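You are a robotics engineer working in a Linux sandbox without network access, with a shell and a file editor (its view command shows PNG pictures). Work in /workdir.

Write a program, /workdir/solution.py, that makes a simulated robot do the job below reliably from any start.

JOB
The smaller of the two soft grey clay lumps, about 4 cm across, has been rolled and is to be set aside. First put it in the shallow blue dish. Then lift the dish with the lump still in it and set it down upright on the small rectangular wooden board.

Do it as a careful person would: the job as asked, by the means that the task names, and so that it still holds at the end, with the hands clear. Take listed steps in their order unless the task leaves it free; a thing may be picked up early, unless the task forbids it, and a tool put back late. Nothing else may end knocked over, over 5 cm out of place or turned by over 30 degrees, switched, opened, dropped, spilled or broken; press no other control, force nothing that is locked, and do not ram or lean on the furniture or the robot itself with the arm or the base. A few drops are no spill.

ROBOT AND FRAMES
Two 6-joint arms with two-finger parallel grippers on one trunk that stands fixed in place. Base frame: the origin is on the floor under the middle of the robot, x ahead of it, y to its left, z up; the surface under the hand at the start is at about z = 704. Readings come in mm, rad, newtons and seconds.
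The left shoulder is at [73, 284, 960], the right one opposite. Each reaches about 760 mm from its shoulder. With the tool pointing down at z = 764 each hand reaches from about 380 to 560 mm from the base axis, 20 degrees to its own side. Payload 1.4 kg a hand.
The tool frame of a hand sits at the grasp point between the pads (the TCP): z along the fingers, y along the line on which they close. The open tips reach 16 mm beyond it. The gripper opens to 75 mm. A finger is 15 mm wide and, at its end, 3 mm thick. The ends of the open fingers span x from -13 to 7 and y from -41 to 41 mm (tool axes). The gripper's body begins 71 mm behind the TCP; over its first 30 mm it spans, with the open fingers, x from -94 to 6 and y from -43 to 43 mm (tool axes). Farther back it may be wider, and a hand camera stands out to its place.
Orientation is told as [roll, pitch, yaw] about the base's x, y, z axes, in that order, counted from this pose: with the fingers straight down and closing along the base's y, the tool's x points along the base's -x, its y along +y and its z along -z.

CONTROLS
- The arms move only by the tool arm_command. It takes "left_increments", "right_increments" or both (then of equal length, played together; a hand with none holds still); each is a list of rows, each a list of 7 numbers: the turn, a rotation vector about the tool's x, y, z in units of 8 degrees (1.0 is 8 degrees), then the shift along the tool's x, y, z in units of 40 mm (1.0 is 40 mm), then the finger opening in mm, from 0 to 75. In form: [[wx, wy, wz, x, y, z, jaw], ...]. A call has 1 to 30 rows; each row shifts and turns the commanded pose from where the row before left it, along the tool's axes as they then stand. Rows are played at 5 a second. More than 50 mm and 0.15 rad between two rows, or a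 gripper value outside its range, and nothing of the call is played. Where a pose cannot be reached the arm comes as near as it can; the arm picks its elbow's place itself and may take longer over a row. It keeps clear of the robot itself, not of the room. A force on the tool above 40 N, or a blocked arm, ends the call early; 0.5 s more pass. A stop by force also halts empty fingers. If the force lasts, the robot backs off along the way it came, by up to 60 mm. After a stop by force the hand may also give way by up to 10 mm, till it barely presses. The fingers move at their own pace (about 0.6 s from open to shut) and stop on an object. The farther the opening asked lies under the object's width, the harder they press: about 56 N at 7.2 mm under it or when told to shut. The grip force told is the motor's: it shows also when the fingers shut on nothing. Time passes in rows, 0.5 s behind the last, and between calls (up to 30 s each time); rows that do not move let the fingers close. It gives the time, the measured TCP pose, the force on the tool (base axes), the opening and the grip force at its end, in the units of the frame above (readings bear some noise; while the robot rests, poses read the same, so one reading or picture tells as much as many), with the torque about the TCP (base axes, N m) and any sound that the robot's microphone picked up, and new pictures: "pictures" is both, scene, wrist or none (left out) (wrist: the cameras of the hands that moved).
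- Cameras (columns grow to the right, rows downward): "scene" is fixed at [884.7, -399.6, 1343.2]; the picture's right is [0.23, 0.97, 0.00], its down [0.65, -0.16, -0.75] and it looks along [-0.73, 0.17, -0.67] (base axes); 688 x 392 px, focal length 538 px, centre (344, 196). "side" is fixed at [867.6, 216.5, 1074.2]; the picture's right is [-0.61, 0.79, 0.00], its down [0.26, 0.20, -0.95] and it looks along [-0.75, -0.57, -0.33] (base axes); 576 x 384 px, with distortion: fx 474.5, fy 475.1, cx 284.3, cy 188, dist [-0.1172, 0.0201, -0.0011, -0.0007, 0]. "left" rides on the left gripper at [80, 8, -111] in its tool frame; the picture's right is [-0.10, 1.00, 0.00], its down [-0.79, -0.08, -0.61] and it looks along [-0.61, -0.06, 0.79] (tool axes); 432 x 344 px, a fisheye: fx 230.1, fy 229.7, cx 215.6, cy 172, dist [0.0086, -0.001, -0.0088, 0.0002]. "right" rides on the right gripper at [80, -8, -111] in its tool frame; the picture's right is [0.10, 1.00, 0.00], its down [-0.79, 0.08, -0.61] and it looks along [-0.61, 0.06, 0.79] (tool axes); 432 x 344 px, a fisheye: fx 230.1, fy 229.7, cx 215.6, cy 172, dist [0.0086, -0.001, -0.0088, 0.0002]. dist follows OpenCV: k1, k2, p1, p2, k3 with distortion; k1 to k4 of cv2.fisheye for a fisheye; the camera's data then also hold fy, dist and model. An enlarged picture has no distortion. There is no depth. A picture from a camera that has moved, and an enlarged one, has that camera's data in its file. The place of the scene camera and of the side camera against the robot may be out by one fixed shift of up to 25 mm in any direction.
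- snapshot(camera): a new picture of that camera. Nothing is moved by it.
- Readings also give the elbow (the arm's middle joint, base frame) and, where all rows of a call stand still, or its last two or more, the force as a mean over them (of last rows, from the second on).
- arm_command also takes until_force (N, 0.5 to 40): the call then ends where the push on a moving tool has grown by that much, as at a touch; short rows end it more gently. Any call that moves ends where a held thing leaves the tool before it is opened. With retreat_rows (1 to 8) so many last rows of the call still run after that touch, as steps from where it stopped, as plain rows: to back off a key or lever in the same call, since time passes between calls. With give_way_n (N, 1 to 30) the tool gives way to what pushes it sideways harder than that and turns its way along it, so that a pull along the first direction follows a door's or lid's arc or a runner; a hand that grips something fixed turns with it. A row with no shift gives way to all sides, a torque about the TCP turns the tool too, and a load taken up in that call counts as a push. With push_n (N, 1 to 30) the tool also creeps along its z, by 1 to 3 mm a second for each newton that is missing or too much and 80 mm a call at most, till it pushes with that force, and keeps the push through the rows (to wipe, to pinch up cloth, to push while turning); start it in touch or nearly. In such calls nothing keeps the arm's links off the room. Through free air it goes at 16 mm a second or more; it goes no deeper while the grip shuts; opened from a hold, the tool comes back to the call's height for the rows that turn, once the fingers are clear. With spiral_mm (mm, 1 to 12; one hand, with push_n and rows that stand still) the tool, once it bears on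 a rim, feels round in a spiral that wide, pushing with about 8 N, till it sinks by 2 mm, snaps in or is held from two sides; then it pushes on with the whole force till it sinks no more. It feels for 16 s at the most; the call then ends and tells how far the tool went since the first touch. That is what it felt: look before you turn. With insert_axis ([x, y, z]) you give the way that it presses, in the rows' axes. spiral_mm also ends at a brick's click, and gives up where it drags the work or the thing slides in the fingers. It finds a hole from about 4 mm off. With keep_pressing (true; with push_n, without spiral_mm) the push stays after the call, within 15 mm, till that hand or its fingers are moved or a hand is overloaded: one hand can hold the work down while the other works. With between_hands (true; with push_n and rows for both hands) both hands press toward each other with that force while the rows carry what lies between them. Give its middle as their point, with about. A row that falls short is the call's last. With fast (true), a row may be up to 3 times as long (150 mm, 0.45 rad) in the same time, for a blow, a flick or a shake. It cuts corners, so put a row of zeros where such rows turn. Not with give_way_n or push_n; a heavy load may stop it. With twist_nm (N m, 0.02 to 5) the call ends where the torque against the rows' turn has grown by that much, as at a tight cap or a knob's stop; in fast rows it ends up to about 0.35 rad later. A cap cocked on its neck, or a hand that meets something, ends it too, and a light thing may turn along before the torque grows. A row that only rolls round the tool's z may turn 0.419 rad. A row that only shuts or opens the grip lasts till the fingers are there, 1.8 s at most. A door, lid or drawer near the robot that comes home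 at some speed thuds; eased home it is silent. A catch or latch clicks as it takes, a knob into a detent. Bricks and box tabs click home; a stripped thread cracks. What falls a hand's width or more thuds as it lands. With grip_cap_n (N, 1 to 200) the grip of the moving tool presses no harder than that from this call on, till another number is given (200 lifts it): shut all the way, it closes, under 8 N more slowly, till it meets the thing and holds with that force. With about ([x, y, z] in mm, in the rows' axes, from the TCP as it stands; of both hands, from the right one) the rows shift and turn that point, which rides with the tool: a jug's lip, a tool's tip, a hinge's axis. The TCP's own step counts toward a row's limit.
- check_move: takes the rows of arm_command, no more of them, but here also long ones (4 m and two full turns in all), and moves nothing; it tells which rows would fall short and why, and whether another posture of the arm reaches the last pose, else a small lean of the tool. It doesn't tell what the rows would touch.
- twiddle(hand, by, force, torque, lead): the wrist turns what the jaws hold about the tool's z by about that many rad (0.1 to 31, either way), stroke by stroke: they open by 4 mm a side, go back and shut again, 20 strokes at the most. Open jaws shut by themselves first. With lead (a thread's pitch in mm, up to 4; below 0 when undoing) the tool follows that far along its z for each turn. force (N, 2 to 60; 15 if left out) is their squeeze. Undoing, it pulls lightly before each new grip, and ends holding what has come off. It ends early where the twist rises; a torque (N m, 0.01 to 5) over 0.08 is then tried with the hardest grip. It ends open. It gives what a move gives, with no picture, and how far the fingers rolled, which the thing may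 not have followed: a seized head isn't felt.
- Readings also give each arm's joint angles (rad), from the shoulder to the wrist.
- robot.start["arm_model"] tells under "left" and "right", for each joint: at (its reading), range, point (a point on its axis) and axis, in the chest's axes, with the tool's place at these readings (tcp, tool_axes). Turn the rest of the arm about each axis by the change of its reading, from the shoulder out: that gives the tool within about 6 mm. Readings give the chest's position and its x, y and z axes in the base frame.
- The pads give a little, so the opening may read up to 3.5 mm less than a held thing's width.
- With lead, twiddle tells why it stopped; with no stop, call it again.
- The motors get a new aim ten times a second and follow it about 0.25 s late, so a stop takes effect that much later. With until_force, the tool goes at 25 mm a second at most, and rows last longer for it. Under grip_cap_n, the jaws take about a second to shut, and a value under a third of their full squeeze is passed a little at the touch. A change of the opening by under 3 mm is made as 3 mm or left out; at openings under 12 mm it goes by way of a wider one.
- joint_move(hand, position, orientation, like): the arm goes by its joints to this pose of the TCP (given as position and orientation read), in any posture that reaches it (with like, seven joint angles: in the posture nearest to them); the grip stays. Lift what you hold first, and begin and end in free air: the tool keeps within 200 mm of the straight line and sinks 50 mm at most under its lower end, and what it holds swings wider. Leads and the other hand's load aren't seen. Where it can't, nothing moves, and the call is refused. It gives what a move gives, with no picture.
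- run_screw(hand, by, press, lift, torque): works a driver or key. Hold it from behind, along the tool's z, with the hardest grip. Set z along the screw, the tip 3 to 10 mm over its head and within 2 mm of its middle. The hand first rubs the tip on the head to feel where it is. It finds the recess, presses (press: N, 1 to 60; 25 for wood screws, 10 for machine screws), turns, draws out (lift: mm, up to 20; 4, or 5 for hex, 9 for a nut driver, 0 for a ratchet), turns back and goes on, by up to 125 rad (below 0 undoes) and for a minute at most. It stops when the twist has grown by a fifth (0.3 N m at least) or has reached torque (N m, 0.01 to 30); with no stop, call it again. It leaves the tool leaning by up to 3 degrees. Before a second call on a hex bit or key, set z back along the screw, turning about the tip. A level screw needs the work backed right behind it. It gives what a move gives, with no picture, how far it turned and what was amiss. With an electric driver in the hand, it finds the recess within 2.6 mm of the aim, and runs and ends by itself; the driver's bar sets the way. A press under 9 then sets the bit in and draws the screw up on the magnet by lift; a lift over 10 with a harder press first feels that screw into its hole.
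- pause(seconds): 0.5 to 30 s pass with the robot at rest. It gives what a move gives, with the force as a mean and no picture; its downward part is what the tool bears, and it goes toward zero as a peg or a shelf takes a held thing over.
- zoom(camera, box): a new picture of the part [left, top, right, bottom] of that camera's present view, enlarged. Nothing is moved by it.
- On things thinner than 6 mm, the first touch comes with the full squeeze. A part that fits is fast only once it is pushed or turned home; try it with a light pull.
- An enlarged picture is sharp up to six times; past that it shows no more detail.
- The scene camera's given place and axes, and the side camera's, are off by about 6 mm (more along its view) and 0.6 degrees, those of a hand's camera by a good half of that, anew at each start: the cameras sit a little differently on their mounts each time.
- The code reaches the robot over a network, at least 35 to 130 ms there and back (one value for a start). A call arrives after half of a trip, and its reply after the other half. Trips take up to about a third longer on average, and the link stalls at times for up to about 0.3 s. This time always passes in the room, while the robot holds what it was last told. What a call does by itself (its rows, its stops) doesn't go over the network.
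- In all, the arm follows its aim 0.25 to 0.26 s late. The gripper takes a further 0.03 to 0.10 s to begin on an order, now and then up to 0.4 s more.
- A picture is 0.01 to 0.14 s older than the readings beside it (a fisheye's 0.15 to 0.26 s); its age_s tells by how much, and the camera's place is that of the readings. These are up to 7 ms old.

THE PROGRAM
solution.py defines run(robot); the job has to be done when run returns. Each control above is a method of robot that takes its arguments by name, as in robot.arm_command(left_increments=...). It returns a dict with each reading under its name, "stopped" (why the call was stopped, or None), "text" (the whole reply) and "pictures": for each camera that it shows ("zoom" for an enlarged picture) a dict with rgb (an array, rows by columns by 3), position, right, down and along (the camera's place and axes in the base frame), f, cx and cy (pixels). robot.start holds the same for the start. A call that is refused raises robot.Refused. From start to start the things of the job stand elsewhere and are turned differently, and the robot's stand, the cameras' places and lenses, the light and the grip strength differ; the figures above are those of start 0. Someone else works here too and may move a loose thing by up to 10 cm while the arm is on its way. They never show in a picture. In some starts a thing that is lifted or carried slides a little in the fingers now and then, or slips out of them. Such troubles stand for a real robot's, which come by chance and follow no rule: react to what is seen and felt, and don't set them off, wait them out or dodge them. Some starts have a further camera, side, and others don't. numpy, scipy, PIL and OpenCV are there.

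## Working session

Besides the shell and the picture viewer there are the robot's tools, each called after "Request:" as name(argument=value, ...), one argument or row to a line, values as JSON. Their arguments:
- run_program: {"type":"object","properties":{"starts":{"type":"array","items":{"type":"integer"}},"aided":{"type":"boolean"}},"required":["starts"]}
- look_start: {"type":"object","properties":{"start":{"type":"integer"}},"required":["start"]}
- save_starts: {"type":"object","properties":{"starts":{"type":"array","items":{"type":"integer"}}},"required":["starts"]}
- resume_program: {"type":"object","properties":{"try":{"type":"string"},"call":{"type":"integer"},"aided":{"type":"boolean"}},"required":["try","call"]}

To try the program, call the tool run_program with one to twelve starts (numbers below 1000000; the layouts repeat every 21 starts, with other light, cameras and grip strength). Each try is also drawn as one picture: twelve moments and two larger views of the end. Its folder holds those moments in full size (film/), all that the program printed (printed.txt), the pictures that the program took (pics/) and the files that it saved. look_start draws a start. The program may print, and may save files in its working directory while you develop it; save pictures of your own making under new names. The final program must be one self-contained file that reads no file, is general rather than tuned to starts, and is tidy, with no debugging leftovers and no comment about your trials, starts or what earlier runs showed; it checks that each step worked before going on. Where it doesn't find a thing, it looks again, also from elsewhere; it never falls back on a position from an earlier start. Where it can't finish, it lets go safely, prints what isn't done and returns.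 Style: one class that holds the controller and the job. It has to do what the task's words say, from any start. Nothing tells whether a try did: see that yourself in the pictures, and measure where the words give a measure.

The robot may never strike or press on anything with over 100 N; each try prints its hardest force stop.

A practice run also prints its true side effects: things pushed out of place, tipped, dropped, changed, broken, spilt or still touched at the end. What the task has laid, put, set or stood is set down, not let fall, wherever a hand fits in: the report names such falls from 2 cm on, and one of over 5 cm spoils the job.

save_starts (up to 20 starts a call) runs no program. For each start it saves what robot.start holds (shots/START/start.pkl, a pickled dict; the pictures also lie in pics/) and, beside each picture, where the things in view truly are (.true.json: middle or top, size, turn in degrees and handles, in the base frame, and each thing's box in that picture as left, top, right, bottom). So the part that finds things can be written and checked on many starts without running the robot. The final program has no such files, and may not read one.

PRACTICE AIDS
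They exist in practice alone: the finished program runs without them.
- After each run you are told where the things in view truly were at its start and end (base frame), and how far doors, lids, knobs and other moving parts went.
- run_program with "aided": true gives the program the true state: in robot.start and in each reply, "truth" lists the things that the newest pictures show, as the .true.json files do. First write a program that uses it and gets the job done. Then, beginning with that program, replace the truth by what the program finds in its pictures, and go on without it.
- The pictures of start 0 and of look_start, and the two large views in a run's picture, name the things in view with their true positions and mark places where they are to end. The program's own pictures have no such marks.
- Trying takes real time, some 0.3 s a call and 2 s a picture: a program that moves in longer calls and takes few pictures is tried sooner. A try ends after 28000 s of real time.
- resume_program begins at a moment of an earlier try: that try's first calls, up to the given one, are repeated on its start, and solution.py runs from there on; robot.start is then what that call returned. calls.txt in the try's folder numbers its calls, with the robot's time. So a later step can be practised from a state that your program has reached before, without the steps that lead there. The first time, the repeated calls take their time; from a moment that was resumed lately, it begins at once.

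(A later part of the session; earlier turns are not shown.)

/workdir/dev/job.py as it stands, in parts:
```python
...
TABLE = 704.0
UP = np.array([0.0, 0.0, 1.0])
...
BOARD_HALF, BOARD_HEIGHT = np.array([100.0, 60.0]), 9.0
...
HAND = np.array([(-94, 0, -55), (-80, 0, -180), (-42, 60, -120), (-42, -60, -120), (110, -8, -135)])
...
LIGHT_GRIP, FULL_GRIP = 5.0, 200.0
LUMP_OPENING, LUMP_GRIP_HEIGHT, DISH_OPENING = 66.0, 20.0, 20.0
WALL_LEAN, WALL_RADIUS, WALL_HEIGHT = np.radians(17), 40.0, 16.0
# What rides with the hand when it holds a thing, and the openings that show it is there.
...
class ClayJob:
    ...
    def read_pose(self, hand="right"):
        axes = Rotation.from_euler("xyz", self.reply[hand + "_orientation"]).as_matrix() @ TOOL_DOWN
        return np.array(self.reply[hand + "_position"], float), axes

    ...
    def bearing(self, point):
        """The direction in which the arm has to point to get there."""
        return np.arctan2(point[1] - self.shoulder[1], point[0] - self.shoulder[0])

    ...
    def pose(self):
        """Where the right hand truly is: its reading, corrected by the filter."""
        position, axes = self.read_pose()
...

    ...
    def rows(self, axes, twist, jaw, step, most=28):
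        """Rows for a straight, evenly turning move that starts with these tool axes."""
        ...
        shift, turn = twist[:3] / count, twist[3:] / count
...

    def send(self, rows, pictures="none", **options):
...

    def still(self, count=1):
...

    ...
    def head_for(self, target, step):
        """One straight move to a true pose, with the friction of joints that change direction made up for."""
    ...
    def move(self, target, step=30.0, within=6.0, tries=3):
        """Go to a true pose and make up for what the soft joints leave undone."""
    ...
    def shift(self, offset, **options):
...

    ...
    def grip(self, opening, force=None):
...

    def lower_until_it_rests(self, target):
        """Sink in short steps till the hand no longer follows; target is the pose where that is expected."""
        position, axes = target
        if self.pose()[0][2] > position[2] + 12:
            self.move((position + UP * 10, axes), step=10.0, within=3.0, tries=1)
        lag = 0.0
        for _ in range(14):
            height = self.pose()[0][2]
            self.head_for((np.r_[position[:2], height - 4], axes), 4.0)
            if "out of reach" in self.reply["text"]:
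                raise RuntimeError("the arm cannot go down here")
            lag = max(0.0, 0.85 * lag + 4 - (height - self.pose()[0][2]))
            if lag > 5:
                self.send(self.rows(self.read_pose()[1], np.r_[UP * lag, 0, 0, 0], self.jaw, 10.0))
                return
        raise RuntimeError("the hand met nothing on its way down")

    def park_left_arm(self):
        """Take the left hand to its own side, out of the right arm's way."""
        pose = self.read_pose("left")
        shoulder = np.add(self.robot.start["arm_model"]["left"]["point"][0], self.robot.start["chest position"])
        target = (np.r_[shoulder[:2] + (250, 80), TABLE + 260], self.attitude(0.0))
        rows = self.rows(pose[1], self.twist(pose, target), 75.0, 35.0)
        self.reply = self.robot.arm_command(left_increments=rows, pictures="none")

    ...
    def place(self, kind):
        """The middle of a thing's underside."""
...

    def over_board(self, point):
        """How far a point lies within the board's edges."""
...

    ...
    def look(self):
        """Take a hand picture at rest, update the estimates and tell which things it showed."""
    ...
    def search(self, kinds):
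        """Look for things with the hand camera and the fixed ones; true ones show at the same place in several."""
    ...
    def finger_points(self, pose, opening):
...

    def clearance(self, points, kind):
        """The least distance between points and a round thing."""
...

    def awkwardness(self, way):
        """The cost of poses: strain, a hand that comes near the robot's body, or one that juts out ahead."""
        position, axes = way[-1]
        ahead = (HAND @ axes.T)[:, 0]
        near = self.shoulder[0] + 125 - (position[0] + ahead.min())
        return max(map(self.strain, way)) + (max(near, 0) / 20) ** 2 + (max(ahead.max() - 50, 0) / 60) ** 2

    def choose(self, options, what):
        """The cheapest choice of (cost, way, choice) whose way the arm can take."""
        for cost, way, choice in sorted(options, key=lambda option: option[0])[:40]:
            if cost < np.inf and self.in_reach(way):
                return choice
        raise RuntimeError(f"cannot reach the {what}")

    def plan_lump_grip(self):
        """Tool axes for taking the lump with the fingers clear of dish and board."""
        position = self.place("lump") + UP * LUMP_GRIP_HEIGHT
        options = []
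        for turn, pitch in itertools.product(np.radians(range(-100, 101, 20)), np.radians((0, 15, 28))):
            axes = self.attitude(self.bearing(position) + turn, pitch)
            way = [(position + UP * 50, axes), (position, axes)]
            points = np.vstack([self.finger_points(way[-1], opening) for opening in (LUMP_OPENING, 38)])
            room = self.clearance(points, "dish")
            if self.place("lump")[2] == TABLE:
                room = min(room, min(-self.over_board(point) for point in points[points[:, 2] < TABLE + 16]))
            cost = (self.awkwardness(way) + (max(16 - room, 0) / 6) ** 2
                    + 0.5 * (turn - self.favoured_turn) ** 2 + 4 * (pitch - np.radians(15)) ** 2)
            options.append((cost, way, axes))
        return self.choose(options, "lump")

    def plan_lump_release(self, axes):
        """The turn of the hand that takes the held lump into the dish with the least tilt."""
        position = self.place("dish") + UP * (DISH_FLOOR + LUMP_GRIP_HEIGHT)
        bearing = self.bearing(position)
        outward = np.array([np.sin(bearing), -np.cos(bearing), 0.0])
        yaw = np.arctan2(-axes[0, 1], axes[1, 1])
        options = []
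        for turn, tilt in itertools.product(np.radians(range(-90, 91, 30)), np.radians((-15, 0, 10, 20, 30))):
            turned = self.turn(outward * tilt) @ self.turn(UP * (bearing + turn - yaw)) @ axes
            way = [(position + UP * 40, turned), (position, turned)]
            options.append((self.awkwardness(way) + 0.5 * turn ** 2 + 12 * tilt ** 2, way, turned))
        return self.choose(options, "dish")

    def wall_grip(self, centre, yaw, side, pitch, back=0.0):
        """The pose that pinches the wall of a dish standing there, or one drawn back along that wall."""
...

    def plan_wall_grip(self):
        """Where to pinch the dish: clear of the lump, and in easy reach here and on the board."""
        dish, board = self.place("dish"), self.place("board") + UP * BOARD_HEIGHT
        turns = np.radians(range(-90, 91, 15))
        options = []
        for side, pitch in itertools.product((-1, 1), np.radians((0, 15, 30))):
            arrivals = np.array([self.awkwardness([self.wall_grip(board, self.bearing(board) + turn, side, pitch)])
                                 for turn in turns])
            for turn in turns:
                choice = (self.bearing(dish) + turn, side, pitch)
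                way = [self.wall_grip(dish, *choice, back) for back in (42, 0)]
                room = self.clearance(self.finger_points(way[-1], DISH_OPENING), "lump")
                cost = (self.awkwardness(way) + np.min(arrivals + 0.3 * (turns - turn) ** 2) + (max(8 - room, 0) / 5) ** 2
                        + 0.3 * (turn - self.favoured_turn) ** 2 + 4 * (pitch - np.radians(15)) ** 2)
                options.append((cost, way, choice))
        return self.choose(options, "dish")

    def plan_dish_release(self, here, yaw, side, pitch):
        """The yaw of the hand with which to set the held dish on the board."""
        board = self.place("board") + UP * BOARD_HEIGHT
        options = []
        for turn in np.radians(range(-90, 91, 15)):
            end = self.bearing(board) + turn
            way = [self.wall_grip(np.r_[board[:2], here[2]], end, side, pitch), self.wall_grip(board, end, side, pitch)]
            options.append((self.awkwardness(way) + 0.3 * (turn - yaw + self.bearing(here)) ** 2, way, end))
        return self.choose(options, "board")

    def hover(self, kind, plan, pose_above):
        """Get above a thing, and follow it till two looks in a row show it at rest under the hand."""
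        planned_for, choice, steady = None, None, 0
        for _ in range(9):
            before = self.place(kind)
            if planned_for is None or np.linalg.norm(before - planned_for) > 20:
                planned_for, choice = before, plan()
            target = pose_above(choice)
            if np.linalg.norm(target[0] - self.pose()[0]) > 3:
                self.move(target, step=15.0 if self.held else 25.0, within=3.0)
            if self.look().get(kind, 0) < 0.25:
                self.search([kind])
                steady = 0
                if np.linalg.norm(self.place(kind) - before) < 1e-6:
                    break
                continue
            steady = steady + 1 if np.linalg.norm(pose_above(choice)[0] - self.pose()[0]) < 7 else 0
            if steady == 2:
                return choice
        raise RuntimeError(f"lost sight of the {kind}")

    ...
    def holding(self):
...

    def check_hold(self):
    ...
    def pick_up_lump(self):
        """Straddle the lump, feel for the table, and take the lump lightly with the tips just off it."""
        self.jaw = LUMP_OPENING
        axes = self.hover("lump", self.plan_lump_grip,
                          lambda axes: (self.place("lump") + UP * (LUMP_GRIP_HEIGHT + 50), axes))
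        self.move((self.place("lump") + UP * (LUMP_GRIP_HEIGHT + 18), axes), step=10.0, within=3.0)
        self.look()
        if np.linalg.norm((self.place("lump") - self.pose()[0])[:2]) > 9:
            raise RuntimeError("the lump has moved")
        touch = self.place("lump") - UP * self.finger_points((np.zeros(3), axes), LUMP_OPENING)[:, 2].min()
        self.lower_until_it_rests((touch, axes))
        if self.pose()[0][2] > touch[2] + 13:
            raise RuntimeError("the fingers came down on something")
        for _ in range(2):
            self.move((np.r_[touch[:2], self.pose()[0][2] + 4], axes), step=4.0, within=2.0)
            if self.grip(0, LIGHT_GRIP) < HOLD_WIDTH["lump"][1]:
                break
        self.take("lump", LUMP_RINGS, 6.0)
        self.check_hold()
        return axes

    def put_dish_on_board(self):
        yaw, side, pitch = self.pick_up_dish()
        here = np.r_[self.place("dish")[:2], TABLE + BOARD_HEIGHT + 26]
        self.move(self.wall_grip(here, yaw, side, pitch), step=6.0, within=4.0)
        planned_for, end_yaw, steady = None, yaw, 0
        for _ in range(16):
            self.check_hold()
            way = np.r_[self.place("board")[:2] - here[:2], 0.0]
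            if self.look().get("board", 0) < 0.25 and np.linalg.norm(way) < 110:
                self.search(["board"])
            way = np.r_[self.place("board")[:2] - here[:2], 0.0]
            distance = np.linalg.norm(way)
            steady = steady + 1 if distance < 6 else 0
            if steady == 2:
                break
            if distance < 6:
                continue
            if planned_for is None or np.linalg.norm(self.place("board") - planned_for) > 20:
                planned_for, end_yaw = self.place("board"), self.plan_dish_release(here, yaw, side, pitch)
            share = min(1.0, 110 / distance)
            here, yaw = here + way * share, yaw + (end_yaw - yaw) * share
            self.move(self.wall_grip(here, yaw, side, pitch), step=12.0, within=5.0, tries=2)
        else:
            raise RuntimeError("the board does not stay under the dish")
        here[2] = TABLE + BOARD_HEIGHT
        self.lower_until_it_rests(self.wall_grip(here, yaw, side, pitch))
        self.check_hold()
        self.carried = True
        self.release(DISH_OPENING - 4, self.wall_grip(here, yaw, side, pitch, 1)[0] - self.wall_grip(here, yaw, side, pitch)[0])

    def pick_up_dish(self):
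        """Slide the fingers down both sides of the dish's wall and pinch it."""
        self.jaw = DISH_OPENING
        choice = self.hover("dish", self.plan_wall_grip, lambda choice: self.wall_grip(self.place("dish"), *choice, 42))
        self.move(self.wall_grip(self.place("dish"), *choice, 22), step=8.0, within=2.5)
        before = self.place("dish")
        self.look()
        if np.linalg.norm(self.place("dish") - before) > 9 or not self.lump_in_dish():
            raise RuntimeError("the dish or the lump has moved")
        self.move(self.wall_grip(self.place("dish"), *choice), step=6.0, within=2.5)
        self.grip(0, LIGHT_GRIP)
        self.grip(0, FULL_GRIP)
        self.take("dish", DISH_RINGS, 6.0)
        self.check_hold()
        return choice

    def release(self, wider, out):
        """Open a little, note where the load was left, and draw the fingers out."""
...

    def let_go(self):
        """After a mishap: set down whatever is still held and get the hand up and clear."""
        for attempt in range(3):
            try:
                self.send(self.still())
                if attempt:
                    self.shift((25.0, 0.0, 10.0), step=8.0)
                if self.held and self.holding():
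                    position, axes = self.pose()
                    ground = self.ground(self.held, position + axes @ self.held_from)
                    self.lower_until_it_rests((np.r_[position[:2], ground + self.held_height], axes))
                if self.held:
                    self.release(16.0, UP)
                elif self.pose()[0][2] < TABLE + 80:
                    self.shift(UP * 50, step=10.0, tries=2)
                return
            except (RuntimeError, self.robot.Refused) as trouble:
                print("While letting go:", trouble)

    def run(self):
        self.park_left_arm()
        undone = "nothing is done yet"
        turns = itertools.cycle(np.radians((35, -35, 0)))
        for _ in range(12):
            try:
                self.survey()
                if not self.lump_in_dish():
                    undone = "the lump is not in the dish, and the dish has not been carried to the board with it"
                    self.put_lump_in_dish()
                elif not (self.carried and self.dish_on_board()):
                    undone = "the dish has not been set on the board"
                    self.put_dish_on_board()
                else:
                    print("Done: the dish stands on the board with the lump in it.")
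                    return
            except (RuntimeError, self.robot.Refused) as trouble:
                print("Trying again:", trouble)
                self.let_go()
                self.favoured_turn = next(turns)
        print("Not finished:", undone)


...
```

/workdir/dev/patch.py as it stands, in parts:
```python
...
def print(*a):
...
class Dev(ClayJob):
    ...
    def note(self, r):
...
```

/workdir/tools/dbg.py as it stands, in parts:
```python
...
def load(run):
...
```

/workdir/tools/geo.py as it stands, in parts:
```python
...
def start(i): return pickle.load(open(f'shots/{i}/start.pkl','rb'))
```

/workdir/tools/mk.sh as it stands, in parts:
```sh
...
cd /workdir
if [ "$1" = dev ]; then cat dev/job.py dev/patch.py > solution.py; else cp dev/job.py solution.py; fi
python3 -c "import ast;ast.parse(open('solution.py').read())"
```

```bash
cd /workdir && python3 - <<'E'
s=open('dev/job.py').read()
def rep(a,b,n=1):
    global s
    assert s.count(a)==n,(s.count(a),a)
    s=s.replace(a,b)
def between(a,b,new):
    global s
    i=s.index(a); j=s.index(b,i)
    s=s[:i]+new+s[j:]
rep("np.radians(17), 40.0, 16.0","np.radians(17.5), 39.5, 14.5")
rep("""        self.grip(0, LIGHT_GRIP)
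        self.grip(0, FULL_GRIP)
""","""        self.grip(0, FULL_GRIP)
""")
between("    def lower_until_it_rests(","    def park_left_arm",'''    def lower_until_it_rests(self, target):
        """Sink in short steps till the hand no longer follows; target is the pose where that is expected."""
        position, axes = target
        if self.pose()[0][2] > position[2] + 14:
            self.move((position + UP * 12, axes), step=8.0, within=3.0, tries=1)
        lag, least_push = 0.0, np.inf
        for _ in range(14):
            height = self.pose()[0][2]
            self.head_for((np.r_[position[:2], height - 4], axes), 4.0)
            if "out of reach" in self.reply["text"]:
                raise RuntimeError("the arm cannot go down here")
            lag = max(0.0, 0.85 * lag + 4 - (height - self.pose()[0][2]))
            push = self.reply["right_force"][2]
            least_push = min(least_push, push)
            if lag > 5 or (lag > 2 and push > least_push + 5):
                self.send(self.rows(self.read_pose()[1], np.r_[UP * lag, 0, 0, 0], self.jaw, 10.0))
                return
        raise RuntimeError("the hand met nothing on its way down")

''')
between("    def awkwardness(","    def choose(",'''    def awkwardness(self, way, thing):
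        """The cost of poses: strain, and a hand that comes near the robot's body or juts out beyond the thing."""
        position, axes = way[-1]
        extent = position[0] + HAND @ axes[0]
        near, far = self.shoulder[0] + 125 - extent.min(), extent.max() - thing[0] - 50
        return max(map(self.strain, way)) + (max(near, 0) / 20) ** 2 + (max(far, 0) / 60) ** 2

''')
rep("cost = (self.awkwardness(way) + (max(16","cost = (self.awkwardness(way, position) + (max(16")
rep("options.append((self.awkwardness(way) + 0.5","options.append((self.awkwardness(way, position) + 0.5")
between("    def plan_wall_grip(","    def hover(",'''    def plan_wall_grip(self):
        """Where to pinch the dish: clear of the lump, and in easy reach here and on the board.

        A dish that leans on the board's edge is taken by a part of its wall that is not raised.
        """
        dish, board = self.place("dish"), self.place("board") + UP * BOARD_HEIGHT
        leaning = -45 < self.over_board(dish) < 5
        turns = np.radians(range(-90, 91, 15))
        options = []
        for side, pitch in itertools.product((-1, 1), np.radians((0, 15, 30))):
            ends = [self.wall_grip(board, self.bearing(board) + turn, side, pitch) for turn in turns]
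            end_costs = np.array([self.awkwardness([end], board) for end in ends])
            for turn in turns:
                choice = (self.bearing(dish) + turn, side, pitch)
                way = [self.wall_grip(dish, *choice, back) for back in (42, 0)]
                room = self.clearance(self.finger_points(way[-1], DISH_OPENING), "lump")
                raised = leaning * max(self.over_board(way[-1][0]) - self.over_board(dish), 0)
                cost = (self.awkwardness(way, dish) + np.min(end_costs + 0.3 * (turns - turn) ** 2)
                        + (max(8 - room, 0) / 5) ** 2 + raised / 15
                        + 0.3 * (turn - self.favoured_turn) ** 2 + 4 * (pitch - np.radians(15)) ** 2)
                options.append((cost, way, choice))
        return self.choose(options, "dish")

    def plan_dish_release(self, here, yaw, side, pitch):
        """The yaw of the hand with which to set the held dish on the board."""
        board = self.place("board") + UP * BOARD_HEIGHT
        options = []
        for turn in np.radians(range(-90, 91, 15)):
            end = self.bearing(board) + turn
            way = [self.wall_grip(np.r_[board[:2], height], end, side, pitch) for height in (here[2], board[2])]
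            options.append((self.awkwardness(way, board) + 0.3 * (turn - yaw + self.bearing(here)) ** 2, way, end))
        return self.choose(options, "board")

''')
between("    def put_dish_on_board(","    def pick_up_dish(",'''    def put_dish_on_board(self):
        self.carried = False
        yaw, side, pitch = self.pick_up_dish()
        yaw = self.carry_over_board(yaw, side, pitch)
        spot = self.place("board") + UP * BOARD_HEIGHT
        down, back = (self.wall_grip(spot, yaw, side, pitch, back) for back in (0, 1))
        self.lower_until_it_rests(down)
        self.check_hold()
        self.release(DISH_OPENING - 4, back[0] - down[0])
        self.carried = True

    def carry_over_board(self, yaw, side, pitch):
        """Lift the dish and take it across in stages, with a look at the board after each. Gives the last yaw."""
        here = np.r_[self.place("dish")[:2], TABLE + BOARD_HEIGHT + 28]
        self.move(self.wall_grip(here, yaw, side, pitch), step=6.0, within=4.0)
        planned_for, end_yaw, steady = None, yaw, 0
        for _ in range(16):
            self.check_hold()
            if self.look().get("board", 0) < 0.25 and np.linalg.norm((self.place("board") - here)[:2]) < 110:
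                self.search(["board"])
            board = self.place("board")
            way = np.r_[(board - here)[:2], 0.0]
            steady = steady + 1 if np.linalg.norm(way) < 6 else 0
            if steady == 2:
                return yaw
            if not steady:
                if planned_for is None or np.linalg.norm(board - planned_for) > 20:
                    planned_for, end_yaw = board, self.plan_dish_release(here, yaw, side, pitch)
                share = min(1.0, 110 / np.linalg.norm(way))
                here, yaw = here + way * share, yaw + (end_yaw - yaw) * share
                self.move(self.wall_grip(here, yaw, side, pitch), step=12.0, within=5.0, tries=2)
        raise RuntimeError("the board does not stay under the dish")

''')
between("    def let_go(","    def run(self)",'''    def let_go(self):
        """After a mishap: set down whatever is still held, nearby if not here, and get the hand up and clear."""
        for attempt in range(4):
            try:
                self.send(self.still())
                if self.held and self.holding() and attempt < 3:
                    if attempt:
                        self.shift((25.0, 0.0, 5.0), step=8.0)
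                    position, axes = self.pose()
                    ground = self.ground(self.held, position + axes @ self.held_from)
                    self.lower_until_it_rests((np.r_[position[:2], ground + self.held_height], axes))
                if self.held:
                    self.release(16.0, UP)
                elif self.pose()[0][2] < TABLE + 80:
                    self.shift(UP * 50, step=10.0, tries=2)
                return
            except (RuntimeError, self.robot.Refused) as trouble:
                print("While letting go:", trouble)

''')
open('dev/job.py','w').write(s)
E
cat > dev/fault.py <<'E'

# ======== fault injection (test harness only) ========
class Faulty(Dev):
    drops = None
    def lower_until_it_rests(self, target):
        if self.drops is None:
            rng = np.random.default_rng(int(abs(self.robot.start['right_position'][0] * 977 + self.robot.start['chest position'][1] * 131 + self.state[12] * 10)))
            self.drops = {'lump': (rng.uniform(35, 62), rng.uniform(0, 6.28)), 'dish': (rng.uniform(-28, 2), rng.uniform(0, 1))}
        if self.held in self.drops:
            a, b = self.drops.pop(self.held)
            off = np.array([np.cos(b), np.sin(b), 0]) * a if self.held == 'lump' else np.array([(b - .5) * 40, 100 - a, 0])
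            self.shift(off, step=12.0)
            print(' INJECT', self.held, off)
            self.grip(self.reply['right_width'] + 14); self.jaw = 0.0
            raise RuntimeError('injected drop of the ' + self.held) if setattr(self, 'holding', lambda: (delattr(self, 'holding'), False)[1]) is None else None
        super().lower_until_it_rests(target)
    def let_go(self):
        if 'holding' in self.__dict__: self.jaw = self.reply['right_width']
        super().let_go()

def run(robot):
    job = Faulty(robot); job.note(robot.start)
    try: job.run()
    finally:
        pickle.dump([robot.start] + job.log, open('log.pkl', 'wb'))
E
cat dev/job.py dev/patch.py dev/fault.py > solution.py; python3 -c "import ast;ast.parse(open('solution.py').read())"
```

```text
(no output)
```

Request:
run_program(
  starts=[10,11,14,15,16,17],
  aided=true,
)

```text
start 10: the program ran to its end; ended at 164 s after 157 calls; force stops 0; side effects: none; picture: runs/010_start10/film.png
truly, at the start (base frame, mm): small clay lump middle [365.0, -131.0, 714.0]; blue pinch pot middle [463.0, -178.0, 720.0], turned 148.0 degrees; small ware board middle [425.0, -412.0, 708.0], turned -90.0 degrees; crimson paint cap middle [640.0, -443.0, 894.0], turned -90.0 degrees; blue paint tube middle [640.0, -306.0, 813.0], turned -98.0 degrees; crimson paint bottle middle [640.0, -443.0, 821.0], turned -90.0 degrees; neon yellow paint cap middle [672.0, -367.0, 854.0], turned -90.0 degrees; blue tube's cap middle [640.0, -306.0, 752.0], turned -98.0 degrees; neon yellow paint bottle middle [672.0, -367.0, 800.0], turned -90.0 degrees; white tissue ball middle [645.0, -242.0, 770.0], turned -90.0 degrees; fixative spray button middle [712.0, -444.0, 902.0], slid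 to -0.0 (shut 0.0, open 3.0); fixative spray middle [712.0, -444.0, 814.0], turned -98.0 degrees; brown jar lid middle [584.0, -643.0, 772.0], turned -90.0 degrees; dark purple paint cap middle [735.0, -280.0, 845.0], turned -90.0 degrees; purple paint caddy middle [714.0, -311.0, 768.0], turned -90.0 degrees; cream slotted lid middle [708.0, -353.0, 732.0], turned -95.0 degrees
truly, at the end (base frame, mm): small clay lump middle [431.0, -448.0, 733.0]; blue pinch pot middle [423.0, -433.0, 729.0], turned 103.0 degrees; small ware board middle [425.0, -412.0, 708.0], turned -90.0 degrees; crimson paint cap middle [640.0, -443.0, 894.0], turned -90.0 degrees; crimson paint bottle middle [640.0, -443.0, 821.0], turned -90.0 degrees; blue paint tube middle [640.0, -306.0, 813.0], turned -98.0 degrees; neon yellow paint cap middle [672.0, -367.0, 854.0], turned -90.0 degrees; neon yellow paint bottle middle [672.0, -367.0, 800.0], turned -90.0 degrees; blue tube's cap middle [640.0, -306.0, 752.0], turned -98.0 degrees; brown jar lid middle [584.0, -643.0, 772.0], turned -90.0 degrees; fixative spray button middle [712.0, -444.0, 902.0], slid to -0.0 (shut 0.0, open 3.0); fixative spray middle [712.0, -444.0, 814.0], turned -98.0 degrees; white tissue ball middle [645.0, -242.0, 770.0], turned -90.0 degrees; brown slip jar middle [584.0, -643.0, 740.0], turned -90.0 degrees; cream slotted lid middle [708.0, -353.0, 732.0], turned -95.0 degrees; purple paint caddy middle [714.0, -311.0, 768.0], turned -90.0 degrees
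truly, parts that move: fixative spray button slides from 0 (shut) to 3 (open) mm: -0 at the start, -0 to -0 on the way, -0 at the end
Trying again: injected drop of the lump
Trying again: injected drop of the dish
Trying again: lost sight of the dish
Done: the dish stands on the board with the lump in it.

start 11: the program ran to its end; ended at 389 s after 525 calls; force stops 0; side effects: none; picture: runs/010_start11/film.png
truly, at the start (base frame, mm): small clay lump middle [315.0, -81.0, 714.0]; blue pinch pot middle [463.0, -23.0, 720.0], turned 42.0 degrees; small ware board middle [375.0, -364.0, 708.0], turned -90.0 degrees; crimson paint cap middle [590.0, -393.0, 894.0], turned -90.0 degrees; blue paint tube middle [590.0, -256.0, 813.0], turned -98.0 degrees; crimson paint bottle middle [590.0, -393.0, 821.0], turned -90.0 degrees; neon yellow paint cap middle [622.0, -317.0, 854.0], turned -90.0 degrees; neon yellow paint bottle middle [622.0, -317.0, 800.0], turned -90.0 degrees; white tissue ball middle [595.0, -192.0, 770.0], turned -90.0 degrees; fixative spray button middle [662.0, -394.0, 902.0], slid to -0.0 (shut 0.0, open 3.0); fixative spray middle [662.0, -394.0, 814.0], turned -98.0 degrees; brown jar lid middle [534.0, -593.0, 772.0], turned -90.0 degrees; dark purple paint cap middle [685.0, -230.0, 845.0], turned -90.0 degrees; purple paint caddy middle [664.0, -261.0, 768.0], turned -90.0 degrees; cream slotted lid middle [658.0, -303.0, 732.0], turned -95.0 degrees; black pastel box middle [648.0, -163.0, 770.0], turned -78.0 degrees
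truly, at the end (base frame, mm): small clay lump middle [385.0, -241.0, 728.0]; blue pinch pot middle [382.0, -255.0, 727.0], turned -37.0 degrees; small ware board middle [375.0, -364.0, 708.0], turned -90.0 degrees; blue paint tube middle [590.0, -256.0, 813.0], turned -98.0 degrees; white tissue ball middle [595.0, -192.0, 770.0], turned -90.0 degrees; neon yellow paint bottle middle [622.0, -317.0, 800.0], turned -90.0 degrees; neon yellow paint cap middle [622.0, -317.0, 854.0], turned -90.0 degrees; crimson paint bottle middle [590.0, -393.0, 821.0], turned -90.0 degrees; crimson paint cap middle [590.0, -393.0, 894.0], turned -90.0 degrees; black pastel box middle [648.0, -163.0, 770.0], turned -78.0 degrees; purple paint caddy middle [664.0, -261.0, 768.0], turned -90.0 degrees; cream slotted lid middle [658.0, -303.0, 732.0], turned -95.0 degrees; dark purple paint cap middle [685.0, -230.0, 845.0], turned -90.0 degrees; dark purple paint bottle middle [685.0, -230.0, 794.0], turned -90.0 degrees; lime pencil middle [665.0, -110.0, 803.0], turned 0.0 degrees; fixative spray middle [662.0, -394.0, 814.0], turned -98.0 degrees
truly, parts that move: fixative spray button slides from 0 (shut) to 3 (open) mm: -0 at the start, -0 to -0 on the way, -0 at the end
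Trying again: injected drop of the lump
Trying again: injected drop of the dish
Trying again: lost sight of the dish
Trying again: lost sight of the dish
Trying again: lost sight of the dish
Trying again: lost sight of the dish
Trying again: lost sight of the dish
Trying again: lost sight of the dish
Trying again: lost sight of the dish
Trying again: lost sight of the dish
Trying again: lost sight of the dish
Not finished: the dish has not been set on the board

start 14: the program ran to its end; ended at 189 s after 158 calls; force stops 0; side effects: none; picture: runs/010_start14/film.png
truly, at the start (base frame, mm): small clay lump middle [315.0, -131.0, 714.0]; blue pinch pot middle [412.0, -21.0, 720.0], turned -100.0 degrees; small ware board middle [375.0, -396.0, 708.0], turned -90.0 degrees; crimson paint cap middle [590.0, -443.0, 894.0], turned -90.0 degrees; blue paint tube middle [590.0, -306.0, 813.0], turned -98.0 degrees; neon yellow paint cap middle [622.0, -367.0, 854.0], turned -90.0 degrees; crimson paint bottle middle [590.0, -443.0, 821.0], turned -90.0 degrees; white tissue ball middle [595.0, -242.0, 770.0], turned -90.0 degrees; blue tube's cap middle [590.0, -306.0, 752.0], turned -98.0 degrees; neon yellow paint bottle middle [622.0, -367.0, 800.0], turned -90.0 degrees; fixative spray button middle [662.0, -444.0, 902.0], slid to -0.0 (shut 0.0, open 3.0); dark purple paint cap middle [685.0, -280.0, 845.0], turned -90.0 degrees; lime pencil middle [665.0, -160.0, 803.0], turned 0.0 degrees
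truly, at the end (base frame, mm): small clay lump middle [392.0, -421.0, 735.0]; blue pinch pot middle [386.0, -406.0, 729.0], turned -123.0 degrees; small ware board middle [375.0, -396.0, 708.0], turned -90.0 degrees; crimson paint cap middle [590.0, -443.0, 894.0], turned -90.0 degrees; crimson paint bottle middle [590.0, -443.0, 821.0], turned -90.0 degrees; blue paint tube middle [590.0, -306.0, 813.0], turned -98.0 degrees; neon yellow paint cap middle [622.0, -367.0, 854.0], turned -90.0 degrees; neon yellow paint bottle middle [622.0, -367.0, 800.0], turned -90.0 degrees; blue tube's cap middle [590.0, -306.0, 752.0], turned -98.0 degrees; white tissue ball middle [595.0, -242.0, 770.0], turned -90.0 degrees; fixative spray button middle [662.0, -444.0, 902.0], slid to -0.0 (shut 0.0, open 3.0); fixative spray middle [662.0, -444.0, 814.0], turned -98.0 degrees; brown jar lid middle [534.0, -643.0, 772.0], turned -90.0 degrees; brown slip jar middle [534.0, -643.0, 740.0], turned -90.0 degrees; purple paint caddy middle [664.0, -311.0, 768.0], turned -90.0 degrees; cream slotted lid middle [658.0, -353.0, 732.0], turned -95.0 degrees
truly, parts that move: fixative spray button slides from 0 (shut) to 3 (open) mm: -0 at the start, -0 to -0 on the way, -0 at the end; turntable plate turns from 0 (shut) to 360 (open) degrees: -0 at the start, -0 to -0 on the way, -0 at the end
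Trying again: injected drop of the lump
Trying again: injected drop of the dish
Done: the dish stands on the board with the lump in it.

start 15: the program ran to its end; ended at 231 s after 193 calls; force stops 0; side effects: none; picture: runs/010_start15/film.png
truly, at the start (base frame, mm): small clay lump middle [265.0, -131.0, 714.0]; blue pinch pot middle [400.0, -64.0, 720.0], turned 169.0 degrees; small ware board middle [325.0, -360.0, 708.0], turned -90.0 degrees; crimson paint cap middle [540.0, -443.0, 894.0], turned -90.0 degrees; blue paint tube middle [540.0, -306.0, 813.0], turned -98.0 degrees; neon yellow paint cap middle [572.0, -367.0, 854.0], turned -90.0 degrees; crimson paint bottle middle [540.0, -443.0, 821.0], turned -90.0 degrees; neon yellow paint bottle middle [572.0, -367.0, 800.0], turned -90.0 degrees; white tissue ball middle [545.0, -242.0, 770.0], turned -90.0 degrees; blue tube's cap middle [540.0, -306.0, 752.0], turned -98.0 degrees; fixative spray button middle [612.0, -444.0, 902.0], slid to -0.0 (shut 0.0, open 3.0); dark purple paint cap middle [635.0, -280.0, 845.0], turned -90.0 degrees; black pastel box middle [598.0, -213.0, 770.0], turned -78.0 degrees; fixative spray middle [612.0, -444.0, 814.0], turned -98.0 degrees; purple paint caddy middle [614.0, -311.0, 768.0], turned -90.0 degrees; dark purple paint bottle middle [635.0, -280.0, 794.0], turned -90.0 degrees
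truly, at the end (base frame, mm): small clay lump middle [322.0, -363.0, 733.0]; blue pinch pot middle [321.0, -358.0, 729.0], turned -41.0 degrees; small ware board middle [325.0, -360.0, 708.0], turned -90.0 degrees; crimson paint cap middle [540.0, -443.0, 894.0], turned -90.0 degrees; blue paint tube middle [540.0, -306.0, 813.0], turned -98.0 degrees; crimson paint bottle middle [540.0, -443.0, 821.0], turned -90.0 degrees; neon yellow paint cap middle [572.0, -367.0, 854.0], turned -90.0 degrees; blue tube's cap middle [540.0, -306.0, 752.0], turned -98.0 degrees; neon yellow paint bottle middle [572.0, -367.0, 800.0], turned -90.0 degrees; white tissue ball middle [545.0, -242.0, 770.0], turned -90.0 degrees; fixative spray button middle [612.0, -444.0, 902.0], slid to -0.0 (shut 0.0, open 3.0); fixative spray middle [612.0, -444.0, 814.0], turned -98.0 degrees; purple paint caddy middle [614.0, -311.0, 768.0], turned -90.0 degrees; dry clay scrap middle [610.0, 391.0, 777.0], turned 135.0 degrees; dry clay scrap middle [610.0, 373.0, 773.0], turned -155.0 degrees; cream slotted lid middle [608.0, -353.0, 732.0], turned -95.0 degrees
truly, parts that move: fixative spray button slides from 0 (shut) to 3 (open) mm: -0 at the start, -0 to -0 on the way, -0 at the end
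Trying again: injected drop of the lump
Trying again: the arm stopped: stopped in row 9 (right hand): the held thing left the tool; the commanded pose is now the measured one
Trying again: injected drop of the dish
Trying again: the dish is not in the fingers
Done: the dish stands on the board with the lump in it.

start 16: the program ran to its end; ended at 403 s after 492 calls; force stops 0; side effects: none; picture: runs/010_start16/film.png
truly, at the start (base frame, mm): small clay lump middle [365.0, -131.0, 714.0]; blue pinch pot middle [456.0, -105.0, 720.0], turned -131.0 degrees; small ware board middle [425.0, -363.0, 708.0], turned -90.0 degrees; crimson paint cap middle [640.0, -443.0, 894.0], turned -90.0 degrees; blue paint tube middle [640.0, -306.0, 813.0], turned -98.0 degrees; neon yellow paint cap middle [672.0, -367.0, 854.0], turned -90.0 degrees; crimson paint bottle middle [640.0, -443.0, 821.0], turned -90.0 degrees; white tissue ball middle [645.0, -242.0, 770.0], turned -90.0 degrees; neon yellow paint bottle middle [672.0, -367.0, 800.0], turned -90.0 degrees
truly, at the end (base frame, mm): small clay lump middle [431.0, -237.0, 729.0]; blue pinch pot middle [443.0, -247.0, 726.0], turned -166.0 degrees; small ware board middle [425.0, -363.0, 708.0], turned -90.0 degrees; white tissue ball middle [645.0, -242.0, 770.0], turned -90.0 degrees; blue paint tube middle [640.0, -306.0, 813.0], turned -98.0 degrees; black pastel box middle [698.0, -213.0, 770.0], turned -78.0 degrees; lime pencil middle [715.0, -160.0, 803.0], turned 0.0 degrees; neon yellow paint bottle middle [672.0, -367.0, 800.0], turned -90.0 degrees; neon yellow paint cap middle [672.0, -367.0, 854.0], turned -90.0 degrees; purple paint caddy middle [714.0, -311.0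, 768.0], turned -90.0 degrees; dark purple paint cap middle [735.0, -280.0, 845.0], turned -90.0 degrees; dark purple paint bottle middle [735.0, -280.0, 794.0], turned -90.0 degrees; cream slotted lid middle [708.0, -353.0, 732.0], turned -95.0 degrees; crimson paint bottle middle [640.0, -443.0, 821.0], turned -90.0 degrees; crimson paint cap middle [640.0, -443.0, 894.0], turned -90.0 degrees; round yellow sponge middle [740.0, -78.0, 728.0]
truly, parts that move: fixative spray button slides from 0 (shut) to 3 (open) mm: -0 at the start, -0 to -0 on the way, -0 at the end
Trying again: injected drop of the lump
Trying again: injected drop of the dish
Trying again: lost sight of the dish
Trying again: lost sight of the dish
Trying again: lost sight of the dish
Trying again: lost sight of the dish
Trying again: lost sight of the dish
Trying again: lost sight of the dish
Trying again: lost sight of the dish
Trying again: lost sight of the dish
Trying again: lost sight of the dish
Not finished: the dish has not been set on the board

start 17: the program ran to its end; ended at 203 s after 168 calls; force stops 0; side effects: none; picture: runs/010_start17/film.png
truly, at the start (base frame, mm): small clay lump middle [315.0, -81.0, 714.0]; blue pinch pot middle [425.0, -61.0, 720.0], turned 135.0 degrees; small ware board middle [375.0, -395.0, 708.0], turned -90.0 degrees; crimson paint cap middle [590.0, -393.0, 894.0], turned -90.0 degrees; blue paint tube middle [590.0, -256.0, 813.0], turned -98.0 degrees; neon yellow paint cap middle [622.0, -317.0, 854.0], turned -90.0 degrees; crimson paint bottle middle [590.0, -393.0, 821.0], turned -90.0 degrees; white tissue ball middle [595.0, -192.0, 770.0], turned -90.0 degrees; neon yellow paint bottle middle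 [622.0, -317.0, 800.0], turned -90.0 degrees; fixative spray button middle [662.0, -394.0, 902.0], slid to -0.0 (shut 0.0, open 3.0); lime pencil middle [665.0, -110.0, 803.0], turned 0.0 degrees; black pastel box middle [648.0, -163.0, 770.0], turned -78.0 degrees
truly, at the end (base frame, mm): small clay lump middle [371.0, -397.0, 729.0]; blue pinch pot middle [382.0, -401.0, 729.0], turned 118.0 degrees; small ware board middle [375.0, -395.0, 708.0], turned -90.0 degrees; crimson paint cap middle [590.0, -393.0, 894.0], turned -90.0 degrees; crimson paint bottle middle [590.0, -393.0, 821.0], turned -90.0 degrees; brown jar lid middle [534.0, -593.0, 772.0], turned -90.0 degrees; neon yellow paint cap middle [622.0, -317.0, 854.0], turned -90.0 degrees; blue paint tube middle [590.0, -256.0, 813.0], turned -98.0 degrees; neon yellow paint bottle middle [622.0, -317.0, 800.0], turned -90.0 degrees; brown slip jar middle [534.0, -593.0, 740.0], turned -90.0 degrees; fixative spray button middle [662.0, -394.0, 902.0], slid to -0.0 (shut 0.0, open 3.0); fixative spray middle [662.0, -394.0, 814.0], turned -98.0 degrees; white tissue ball middle [595.0, -192.0, 770.0], turned -90.0 degrees; cream slotted lid middle [658.0, -303.0, 732.0], turned -95.0 degrees; purple paint caddy middle [664.0, -261.0, 768.0], turned -90.0 degrees; white eraser middle [345.0, -728.0, 710.0], turned 5.0 degrees
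truly, parts that move: fixative spray button slides from 0 (shut) to 3 (open) mm: -0 at the start, -0 to -0 on the way, -0 at the end
Trying again: injected drop of the lump
Trying again: the hand did not get where it should
While letting go: the hand did not get where it should
While letting go: the hand did not get where it should
Trying again: injected drop of the dish
Done: the dish stands on the board with the lump in it.
```

```bash
cd /workdir && python3 tools/summ.py 010 | grep -v "lost sight" | grep -v '^ *$' | awk '!s[$0]++' | cut -c1-330; grep -A16 -m1 "injected drop of the dish" runs/010_start11/dev.txt | tail -13 | cut -c1-250; grep -A12 -m1 "injected drop of the lump" runs/010_start17/dev.txt | tail -3 | cut -c1-200;  grep -B7 -A3 -m1 "did not get" runs/010_start17/dev.txt | cut -c1-220
```

```text
== 010_start10 164.2s lump(0.06)[ 48 0 -15 ] rest-2/F6 G37.2/3.4N; dish(0.14)[ 46 0 -15 ] open l-d(-10,-7,4) t0; 
    !Trying again: injected drop of the lump
     open l-d(-10,-7,4) t0; dish(0.08)[31 -1 15 ] G3.0/59.6N l-d(-11,-9,4) t3; board(0.03)12 open l-d(-6,21,2) t18 d-b(10,105); 
    !Trying again: injected drop of the dish
     open l-d(-6,21,2) t18 d-b(10,105); dish(0.38)[-90 1 15 ] 
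     dish(0.52)[74 -1 15 ] G6.8/59.7N l-d(0,21,2) t16; board(0.0)57 rest+7/F6 open l-d(8,-15,4) t0 d-b(-2,-21); DONE carry tilt 18 z 755.0
== 010_start11 384.8s lump(0.02)[ 41 0 -15 ] rest-3/F8 G37.0/3.7N; dish(0.04)[ 35 0 -15 ] open; 
     open; lump(0.12)[ 69 0 -15 ] rest-5/F7 G30.2/3.9N; dish(0.04)[ 35 0 -15 ] rest-1/F5 open l-d(-12,-3,4) t0; dish(0.53)[110 -1 15 ] G3.0/52.7N l-d(-7,-2,5) t3; board(0.1)34 open l-d(3,14,1) t15 d-b(7,109); 
     open l-d(3,14,1) t15 d-b(7,109); dish(0.72)[54 -1 15 ] 
     dish(0.21)[54 -1 15 ] 
     dish(0.03)[54 -1 15 ] 
     dish(0.61)[54 -1 15 ] 
     dish(0.2)[54 -1 15 ] 
     dish(0.03)[54 -1 15 ] dish(0.19)[65 -1 15 ] dish(0.2)[69 -1 15 ] 
     dish(0.81)[54 -1 15 ] 
     dish(0.2)[54 -1 15 ] dish(0.05)[-9 1 15 ] dish(0.75)[69 -1 15 ] dish(0.05)[-9 1 15 ] 
     dish(0.25)[69 -1 15 ] 
    !Not finished: the dish has not been set on the board
     carry tilt 5 z 750.0
== 010_start14 188.9s lump(0.05)[ 33 0 -15 ] rest-4/F11 G35.5/4.0N; dish(0.02)[ 39 0 -15 ] open; 
     open; lump(0.21)[ 44 0 -15 ] rest-7/F7 G34.6/2.9N; dish(0.03)[ 38 0 -15 ] rest+2/F4 open l-d(1,-4,4) t0; dish(0.01)[83 -1 15 ] G3.0/57.2N l-d(2,-1,4) t1; board(0.0)27 open l-d(-6,10,3) t11 d-b(13,120); 
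     open l-d(-6,10,3) t11 d-b(13,120); dish(1.28)[-86 1 15 ] G4.9/56.7N l-d(-9,10,2) t13; board(0.2)-64 rest+14/F9 open l-d(6,-15,6) t0 d-b(11,-10); DONE carry tilt 13 z 748.0
== 010_start15 231.1s lump(0.07)[ 60 0 -15 ] rest-1/F7 G36.1/3.8N; dish(0.05)[ 34 0 -15 ] open; 
     open; lump(0.29)[ 28 -0 -15 ] rest-4/F4 G36.7/2.8N; dish(0.05)[ 34 0 -15 ] rest+1/F4 open l-d(-4,0,4) t0; dish(0.29)[79 -1 0 ] G6.2/57.9N l-d(-4,1,5) t1; 
    !Trying again: the arm stopped: stopped in row 9 (right hand): the held thing left the tool; the commanded pose
     open l-d(-4,4,4) t0; dish(0.41)[-25 1 0 ] G3.9/58.4N l-d(3,1,5) t3; board(0.07)-59 open l-d(-7,11,3) t11 d-b(-11,122); 
     open l-d(-7,11,3) t11 d-b(-11,122); dish(2.27)[-61 -1 30 ] dish(0.95)[-35 -1 30 ] G0.0/44.7N l-d(2,-3,4) t0; 
    !Trying again: the dish is not in the fingers
     open l-d(2,-3,4) t0; dish(1.57)[42 1 15 ] G6.2/58.0N l-d(3,-3,5) t3; board(0.39)14 rest+3/F7 open l-d(1,-5,4) t0 d-b(-4,2); DONE carry tilt 5 z 752.0
== 010_start16 398.8s lump(0.08)[ 28 0 -15 ] rest-3/F9 G37.6/3.1N; dish(0.1)[ 26 0 -15 ] open; 
     open; lump(0.27)[ 29 0 -15 ] rest-4/F10 G31.5/4.6N; dish(0.1)[ 26 0 -15 ] rest+1/F3 open l-d(-5,-5,4) t0; dish(0.09)[56 -1 15 ] G4.2/55.6N l-d(-5,-5,4) t2; board(0.0)20 open l-d(-12,10,3) t12 d-b(18,116); 
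     open l-d(-12,10,3) t12 d-b(18,116); dish(1.09)[-36 -1 30 ] 
     dish(1.32)[-36 -1 30 ] 
     dish(1.83)[-37 -1 30 ] 
     dish(1.06)[-36 -1 30 ] 
     dish(1.23)[-37 -1 30 ] 
     dish(1.69)[-37 -1 30 ] 
     dish(1.12)[-37 -1 30 ] 
     dish(1.29)[-37 -1 30 ] 
     dish(1.65)[-37 -1 30 ] 
     carry tilt 2 z 756.0
== 010_start17 202.5s lump(0.03)[ 38 0 -15 ] rest+4/F8 G35.3/4.5N; dish(0.06)[ 31 0 -15 ] open; 
     open; lump(0.16)[ 51 0 -15 ] 
    !Trying again: the hand did not get where it should
    !While letting go: the hand did not get where it should
     lump(0.25)[ 11 0 -28 ] rest-0/F5 G28.1/3.9N; dish(0.0)[ 31 0 -28 ] rest+4/F3 open l-d(-5,-3,5) t0; dish(0.02)[-13 1 15 ] G4.6/57.7N l-d(-7,-3,5) t1; board(0.0)-63 open l-d(-6,6,-1) t10 d-b(-12,123); 
     open l-d(-6,6,-1) t10 d-b(-12,123); dish(1.14)[-40 -1 30 ] G6.3/58.4N l-d(-9,8,0) t7; board(0.25)-20 rest+7/F6 open l-d(-11,4,0) t0 d-b(7,-6); DONE carry tilt 5 z 747.0
      true {'lump': ([385.0, -241.0, 728.0], None, 745.0), 'dish': ([382.0, -255.0, 727.0], 15, None), 'board': ([375.0, -364.0, 708.0], 0, None)}
  144.2 move [ 351.2 -215.4  805.9] err [1.1 1.6 1.6] [ 0.1 -0.3 -0.1] n 1 F [0.0, 0.0, -2.9] w 33.0
  145.2 move [ 352.3 -213.8  832.5] err [ 0.  -0.2  1.2] [0.1 0.1 0. ] n 1 F [-1.9, -2.2, -1.4] w 33.0
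  147.4 move [ 344.1 -304.   894. ] err [-0.7 -1.  -3.5] [0.5 0.3 0.2] n 1 F [-3.1, 0.6, -1.1] w 0.0
  relocate lump [ 375.8 -246.6] -> [ 384.7 -235.2]
  148.2 LOOK tcpE [-1.4  3.7 -0.5] rotE [-1.5  2.2 -2. ] board(0.75) [ 372.3 -361.4  704. ] e[-2.7  2.6] dish(0.65) [ 381.  -246.7  704. ] e[-1.   8.3] lump(1.00) [ 386.6 -233.   708.5] e[1.6 8. ]
  choose dish 0.72 best 0.72 [54.4 -1.  15. ]
  151.2 move [ 332.5 -217.   773.3] err [0.6 1.3 2.6] [ 0.2  0.1 -0.6] n 1 F [1.3, -0.6, 1.0] w 20.0
  relocate lump [ 386.6 -233. ] -> [ 397.6 -223.6]
  152.0 LOOK tcpE [-0.3 -3.4 -3. ] rotE [-1.3  1.4 -2.4] board(0.25) [ 372.4 -361.3  704. ] e[-2.6  2.7] lump(0.53) [ 393.8 -232.1  708.5] e[8.8 8.9]
  relocate dish [ 381.1 -246.7] -> [ 388.2 -245.8]
  search ['dish'] [array([ 388.2, -245.8,  704. ])]
  153.7 move [ 339.6 -216.2  773.3] err [-0.6  1.1 -0.8] [-0.1  0.1  0.3] n 1 F [-1.9, -2.6, 0.5] w 20.0
Trying again: the hand did not get where it should
While letting go: the hand did not get where it should
While letting go: the hand did not get where it should
      true {'lump': ([502.0, -16.0, 719.0], None, 734.0), 'dish': ([425.0, -61.0, 720.0], 0, None), 'board': ([375.0, -395.0, 708.0], 0, None)}
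  43.8 move [476.5 -43.9 808.8] err [-1.   0.3 -5.4] [-0.3  0.4  0.1] n 1 F [-2.8, -0.9, -1.0] w 65.3
  44.7 move [475.5 -43.6 828.4] err [ 0.6 -0.8  1.3] [ 0.5 -0.6 -0. ] n 1 F [0.1, 0.4, -1.8] w 65.3
  46.9 move [ 395.5 -221.9  894. ] err [ 0.9  0.5 -0. ] [0.  0.7 0.1] n 1 F [4.4, 0.9, 0.2] w 34.3
  relocate lump [477.  -43.4] -> [512.7 -22.1]
  47.7 LOOK tcpE [-1.3 -0.5  2.6] rotE [ 0.4 -4.   1.9] board(0.99) [ 373.7 -400.4  704. ] e[-1.3 -5.4] dish(0.99) [427.2 -71.  704. ] e[  2.2 -10. ] lump(0.88) [509.9 -22.4 704. ] e[ 7.9 -6.4]
  choose lump 0.16 best 0.16 [ 51.7   0.  -15. ]
Trying again: the hand did not get where it should
While letting go: the hand did not get where it should
While letting go: the hand did not get where it should
  65.3 move [ 400.  -211.4  894. ] err [-5.7 -1.9 -3.8] [-0.3  1.  -0.1] n 3 F [-4.7, -0.5, -3.0] w 0.0
```

```bash
cd /workdir && python3 - <<'E'
import pickle
L=pickle.load(open('runs/010_start17/log.pkl','rb'))
for r in L[1:]:
    if 47<r['clock']<64:
        extra=[l for l in r['text'].splitlines() if not l.startswith(('left_','right_','chest','clock','right joints'))]
        print(r['clock'], r['right_position'],r['right_orientation'], r['right_joint angles'], r['right_force'],[e[:200] for e in extra])
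E
```

```text
47.7 [399.7, -218.0, 886.6] [-0.009, 0.084, -0.037] [0.201, 0.586, 0.0, 1.454, 1.185, 1.559, 0.237] [0.3, 0.8, -0.9] []
51.0 [504.4, -23.2, 760.4] [0.045, -0.161, 0.867] [0.553, 1.382, 0.0, 0.447, 1.175, 1.478, -0.311] [9.5, 6.0, -1.6] []
52.0 [523.0, -14.5, 799.0] [0.009, -0.283, 0.88] [0.548, 1.229, 0.0, 0.606, 1.04, 1.471, -0.319] [-6.3, -4.3, 0.6] []
53.2 [502.2, -26.4, 754.5] [0.051, -0.148, 0.853] [0.548, 1.381, 0.0, 0.473, 1.161, 1.477, -0.302] [7.7, 5.0, -0.4] []
54.0 [500.5, -27.8, 752.2] [0.054, -0.14, 0.853] [0.548, 1.381, 0.0, 0.483, 1.159, 1.477, -0.302] [7.4, 4.5, -0.5] []
55.9 [509.3, -23.9, 816.6] [0.037, -0.197, 0.856] [0.546, 1.358, 0.0, 0.272, 1.333, 1.477, -0.304] [-2.6, -2.0, 1.8] ["right hand out of reach, approached as far as the arm can: row 7 (row 7: the arm can't take that pose from this posture; short by 9.0 mm and 0.0 rad)"]
57.3 [481.7, -39.0, 764.8] [0.087, -0.044, 0.851] [0.548, 1.459, 0.0, 0.284, 1.382, 1.475, -0.304] [3.3, 1.3, -3.8] []
58.1 [487.5, -35.7, 773.1] [0.077, -0.074, 0.852] [0.548, 1.442, 0.0, 0.283, 1.37, 1.475, -0.304] [2.9, 1.3, -3.1] []
58.8 [487.5, -35.8, 777.0] [0.077, -0.075, 0.852] [0.548, 1.429, 0.0, 0.291, 1.372, 1.475, -0.304] [3.7, 2.2, -1.8] ["right hand out of reach, approached as far as the arm can: row 1 (row 1: the arm can't take that pose from this posture; short by 8.0 mm and 0.0 rad)"]
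60.0 [487.0, -36.6, 794.3] [0.073, -0.084, 0.852] [0.548, 1.379, 0.0, 0.326, 1.379, 1.475, -0.304] [-1.9, 0.0, -1.1] ["right hand out of reach, approached as far as the arm can: row 3 (row 3: the arm can't take that pose from this posture; short by 10.0 mm and 0.0 rad)"]
60.8 [487.0, -36.5, 794.4] [0.073, -0.084, 0.852] [0.548, 1.379, 0.0, 0.326, 1.379, 1.475, -0.304] [-1.6, -0.9, 0.3] []
63.1 [395.8, -211.3, 900.2] [0.001, 0.032, -0.033] [0.222, 0.513, 0.0, 1.501, 1.157, 1.56, 0.255] [-8.1, -0.9, -0.6] []
```

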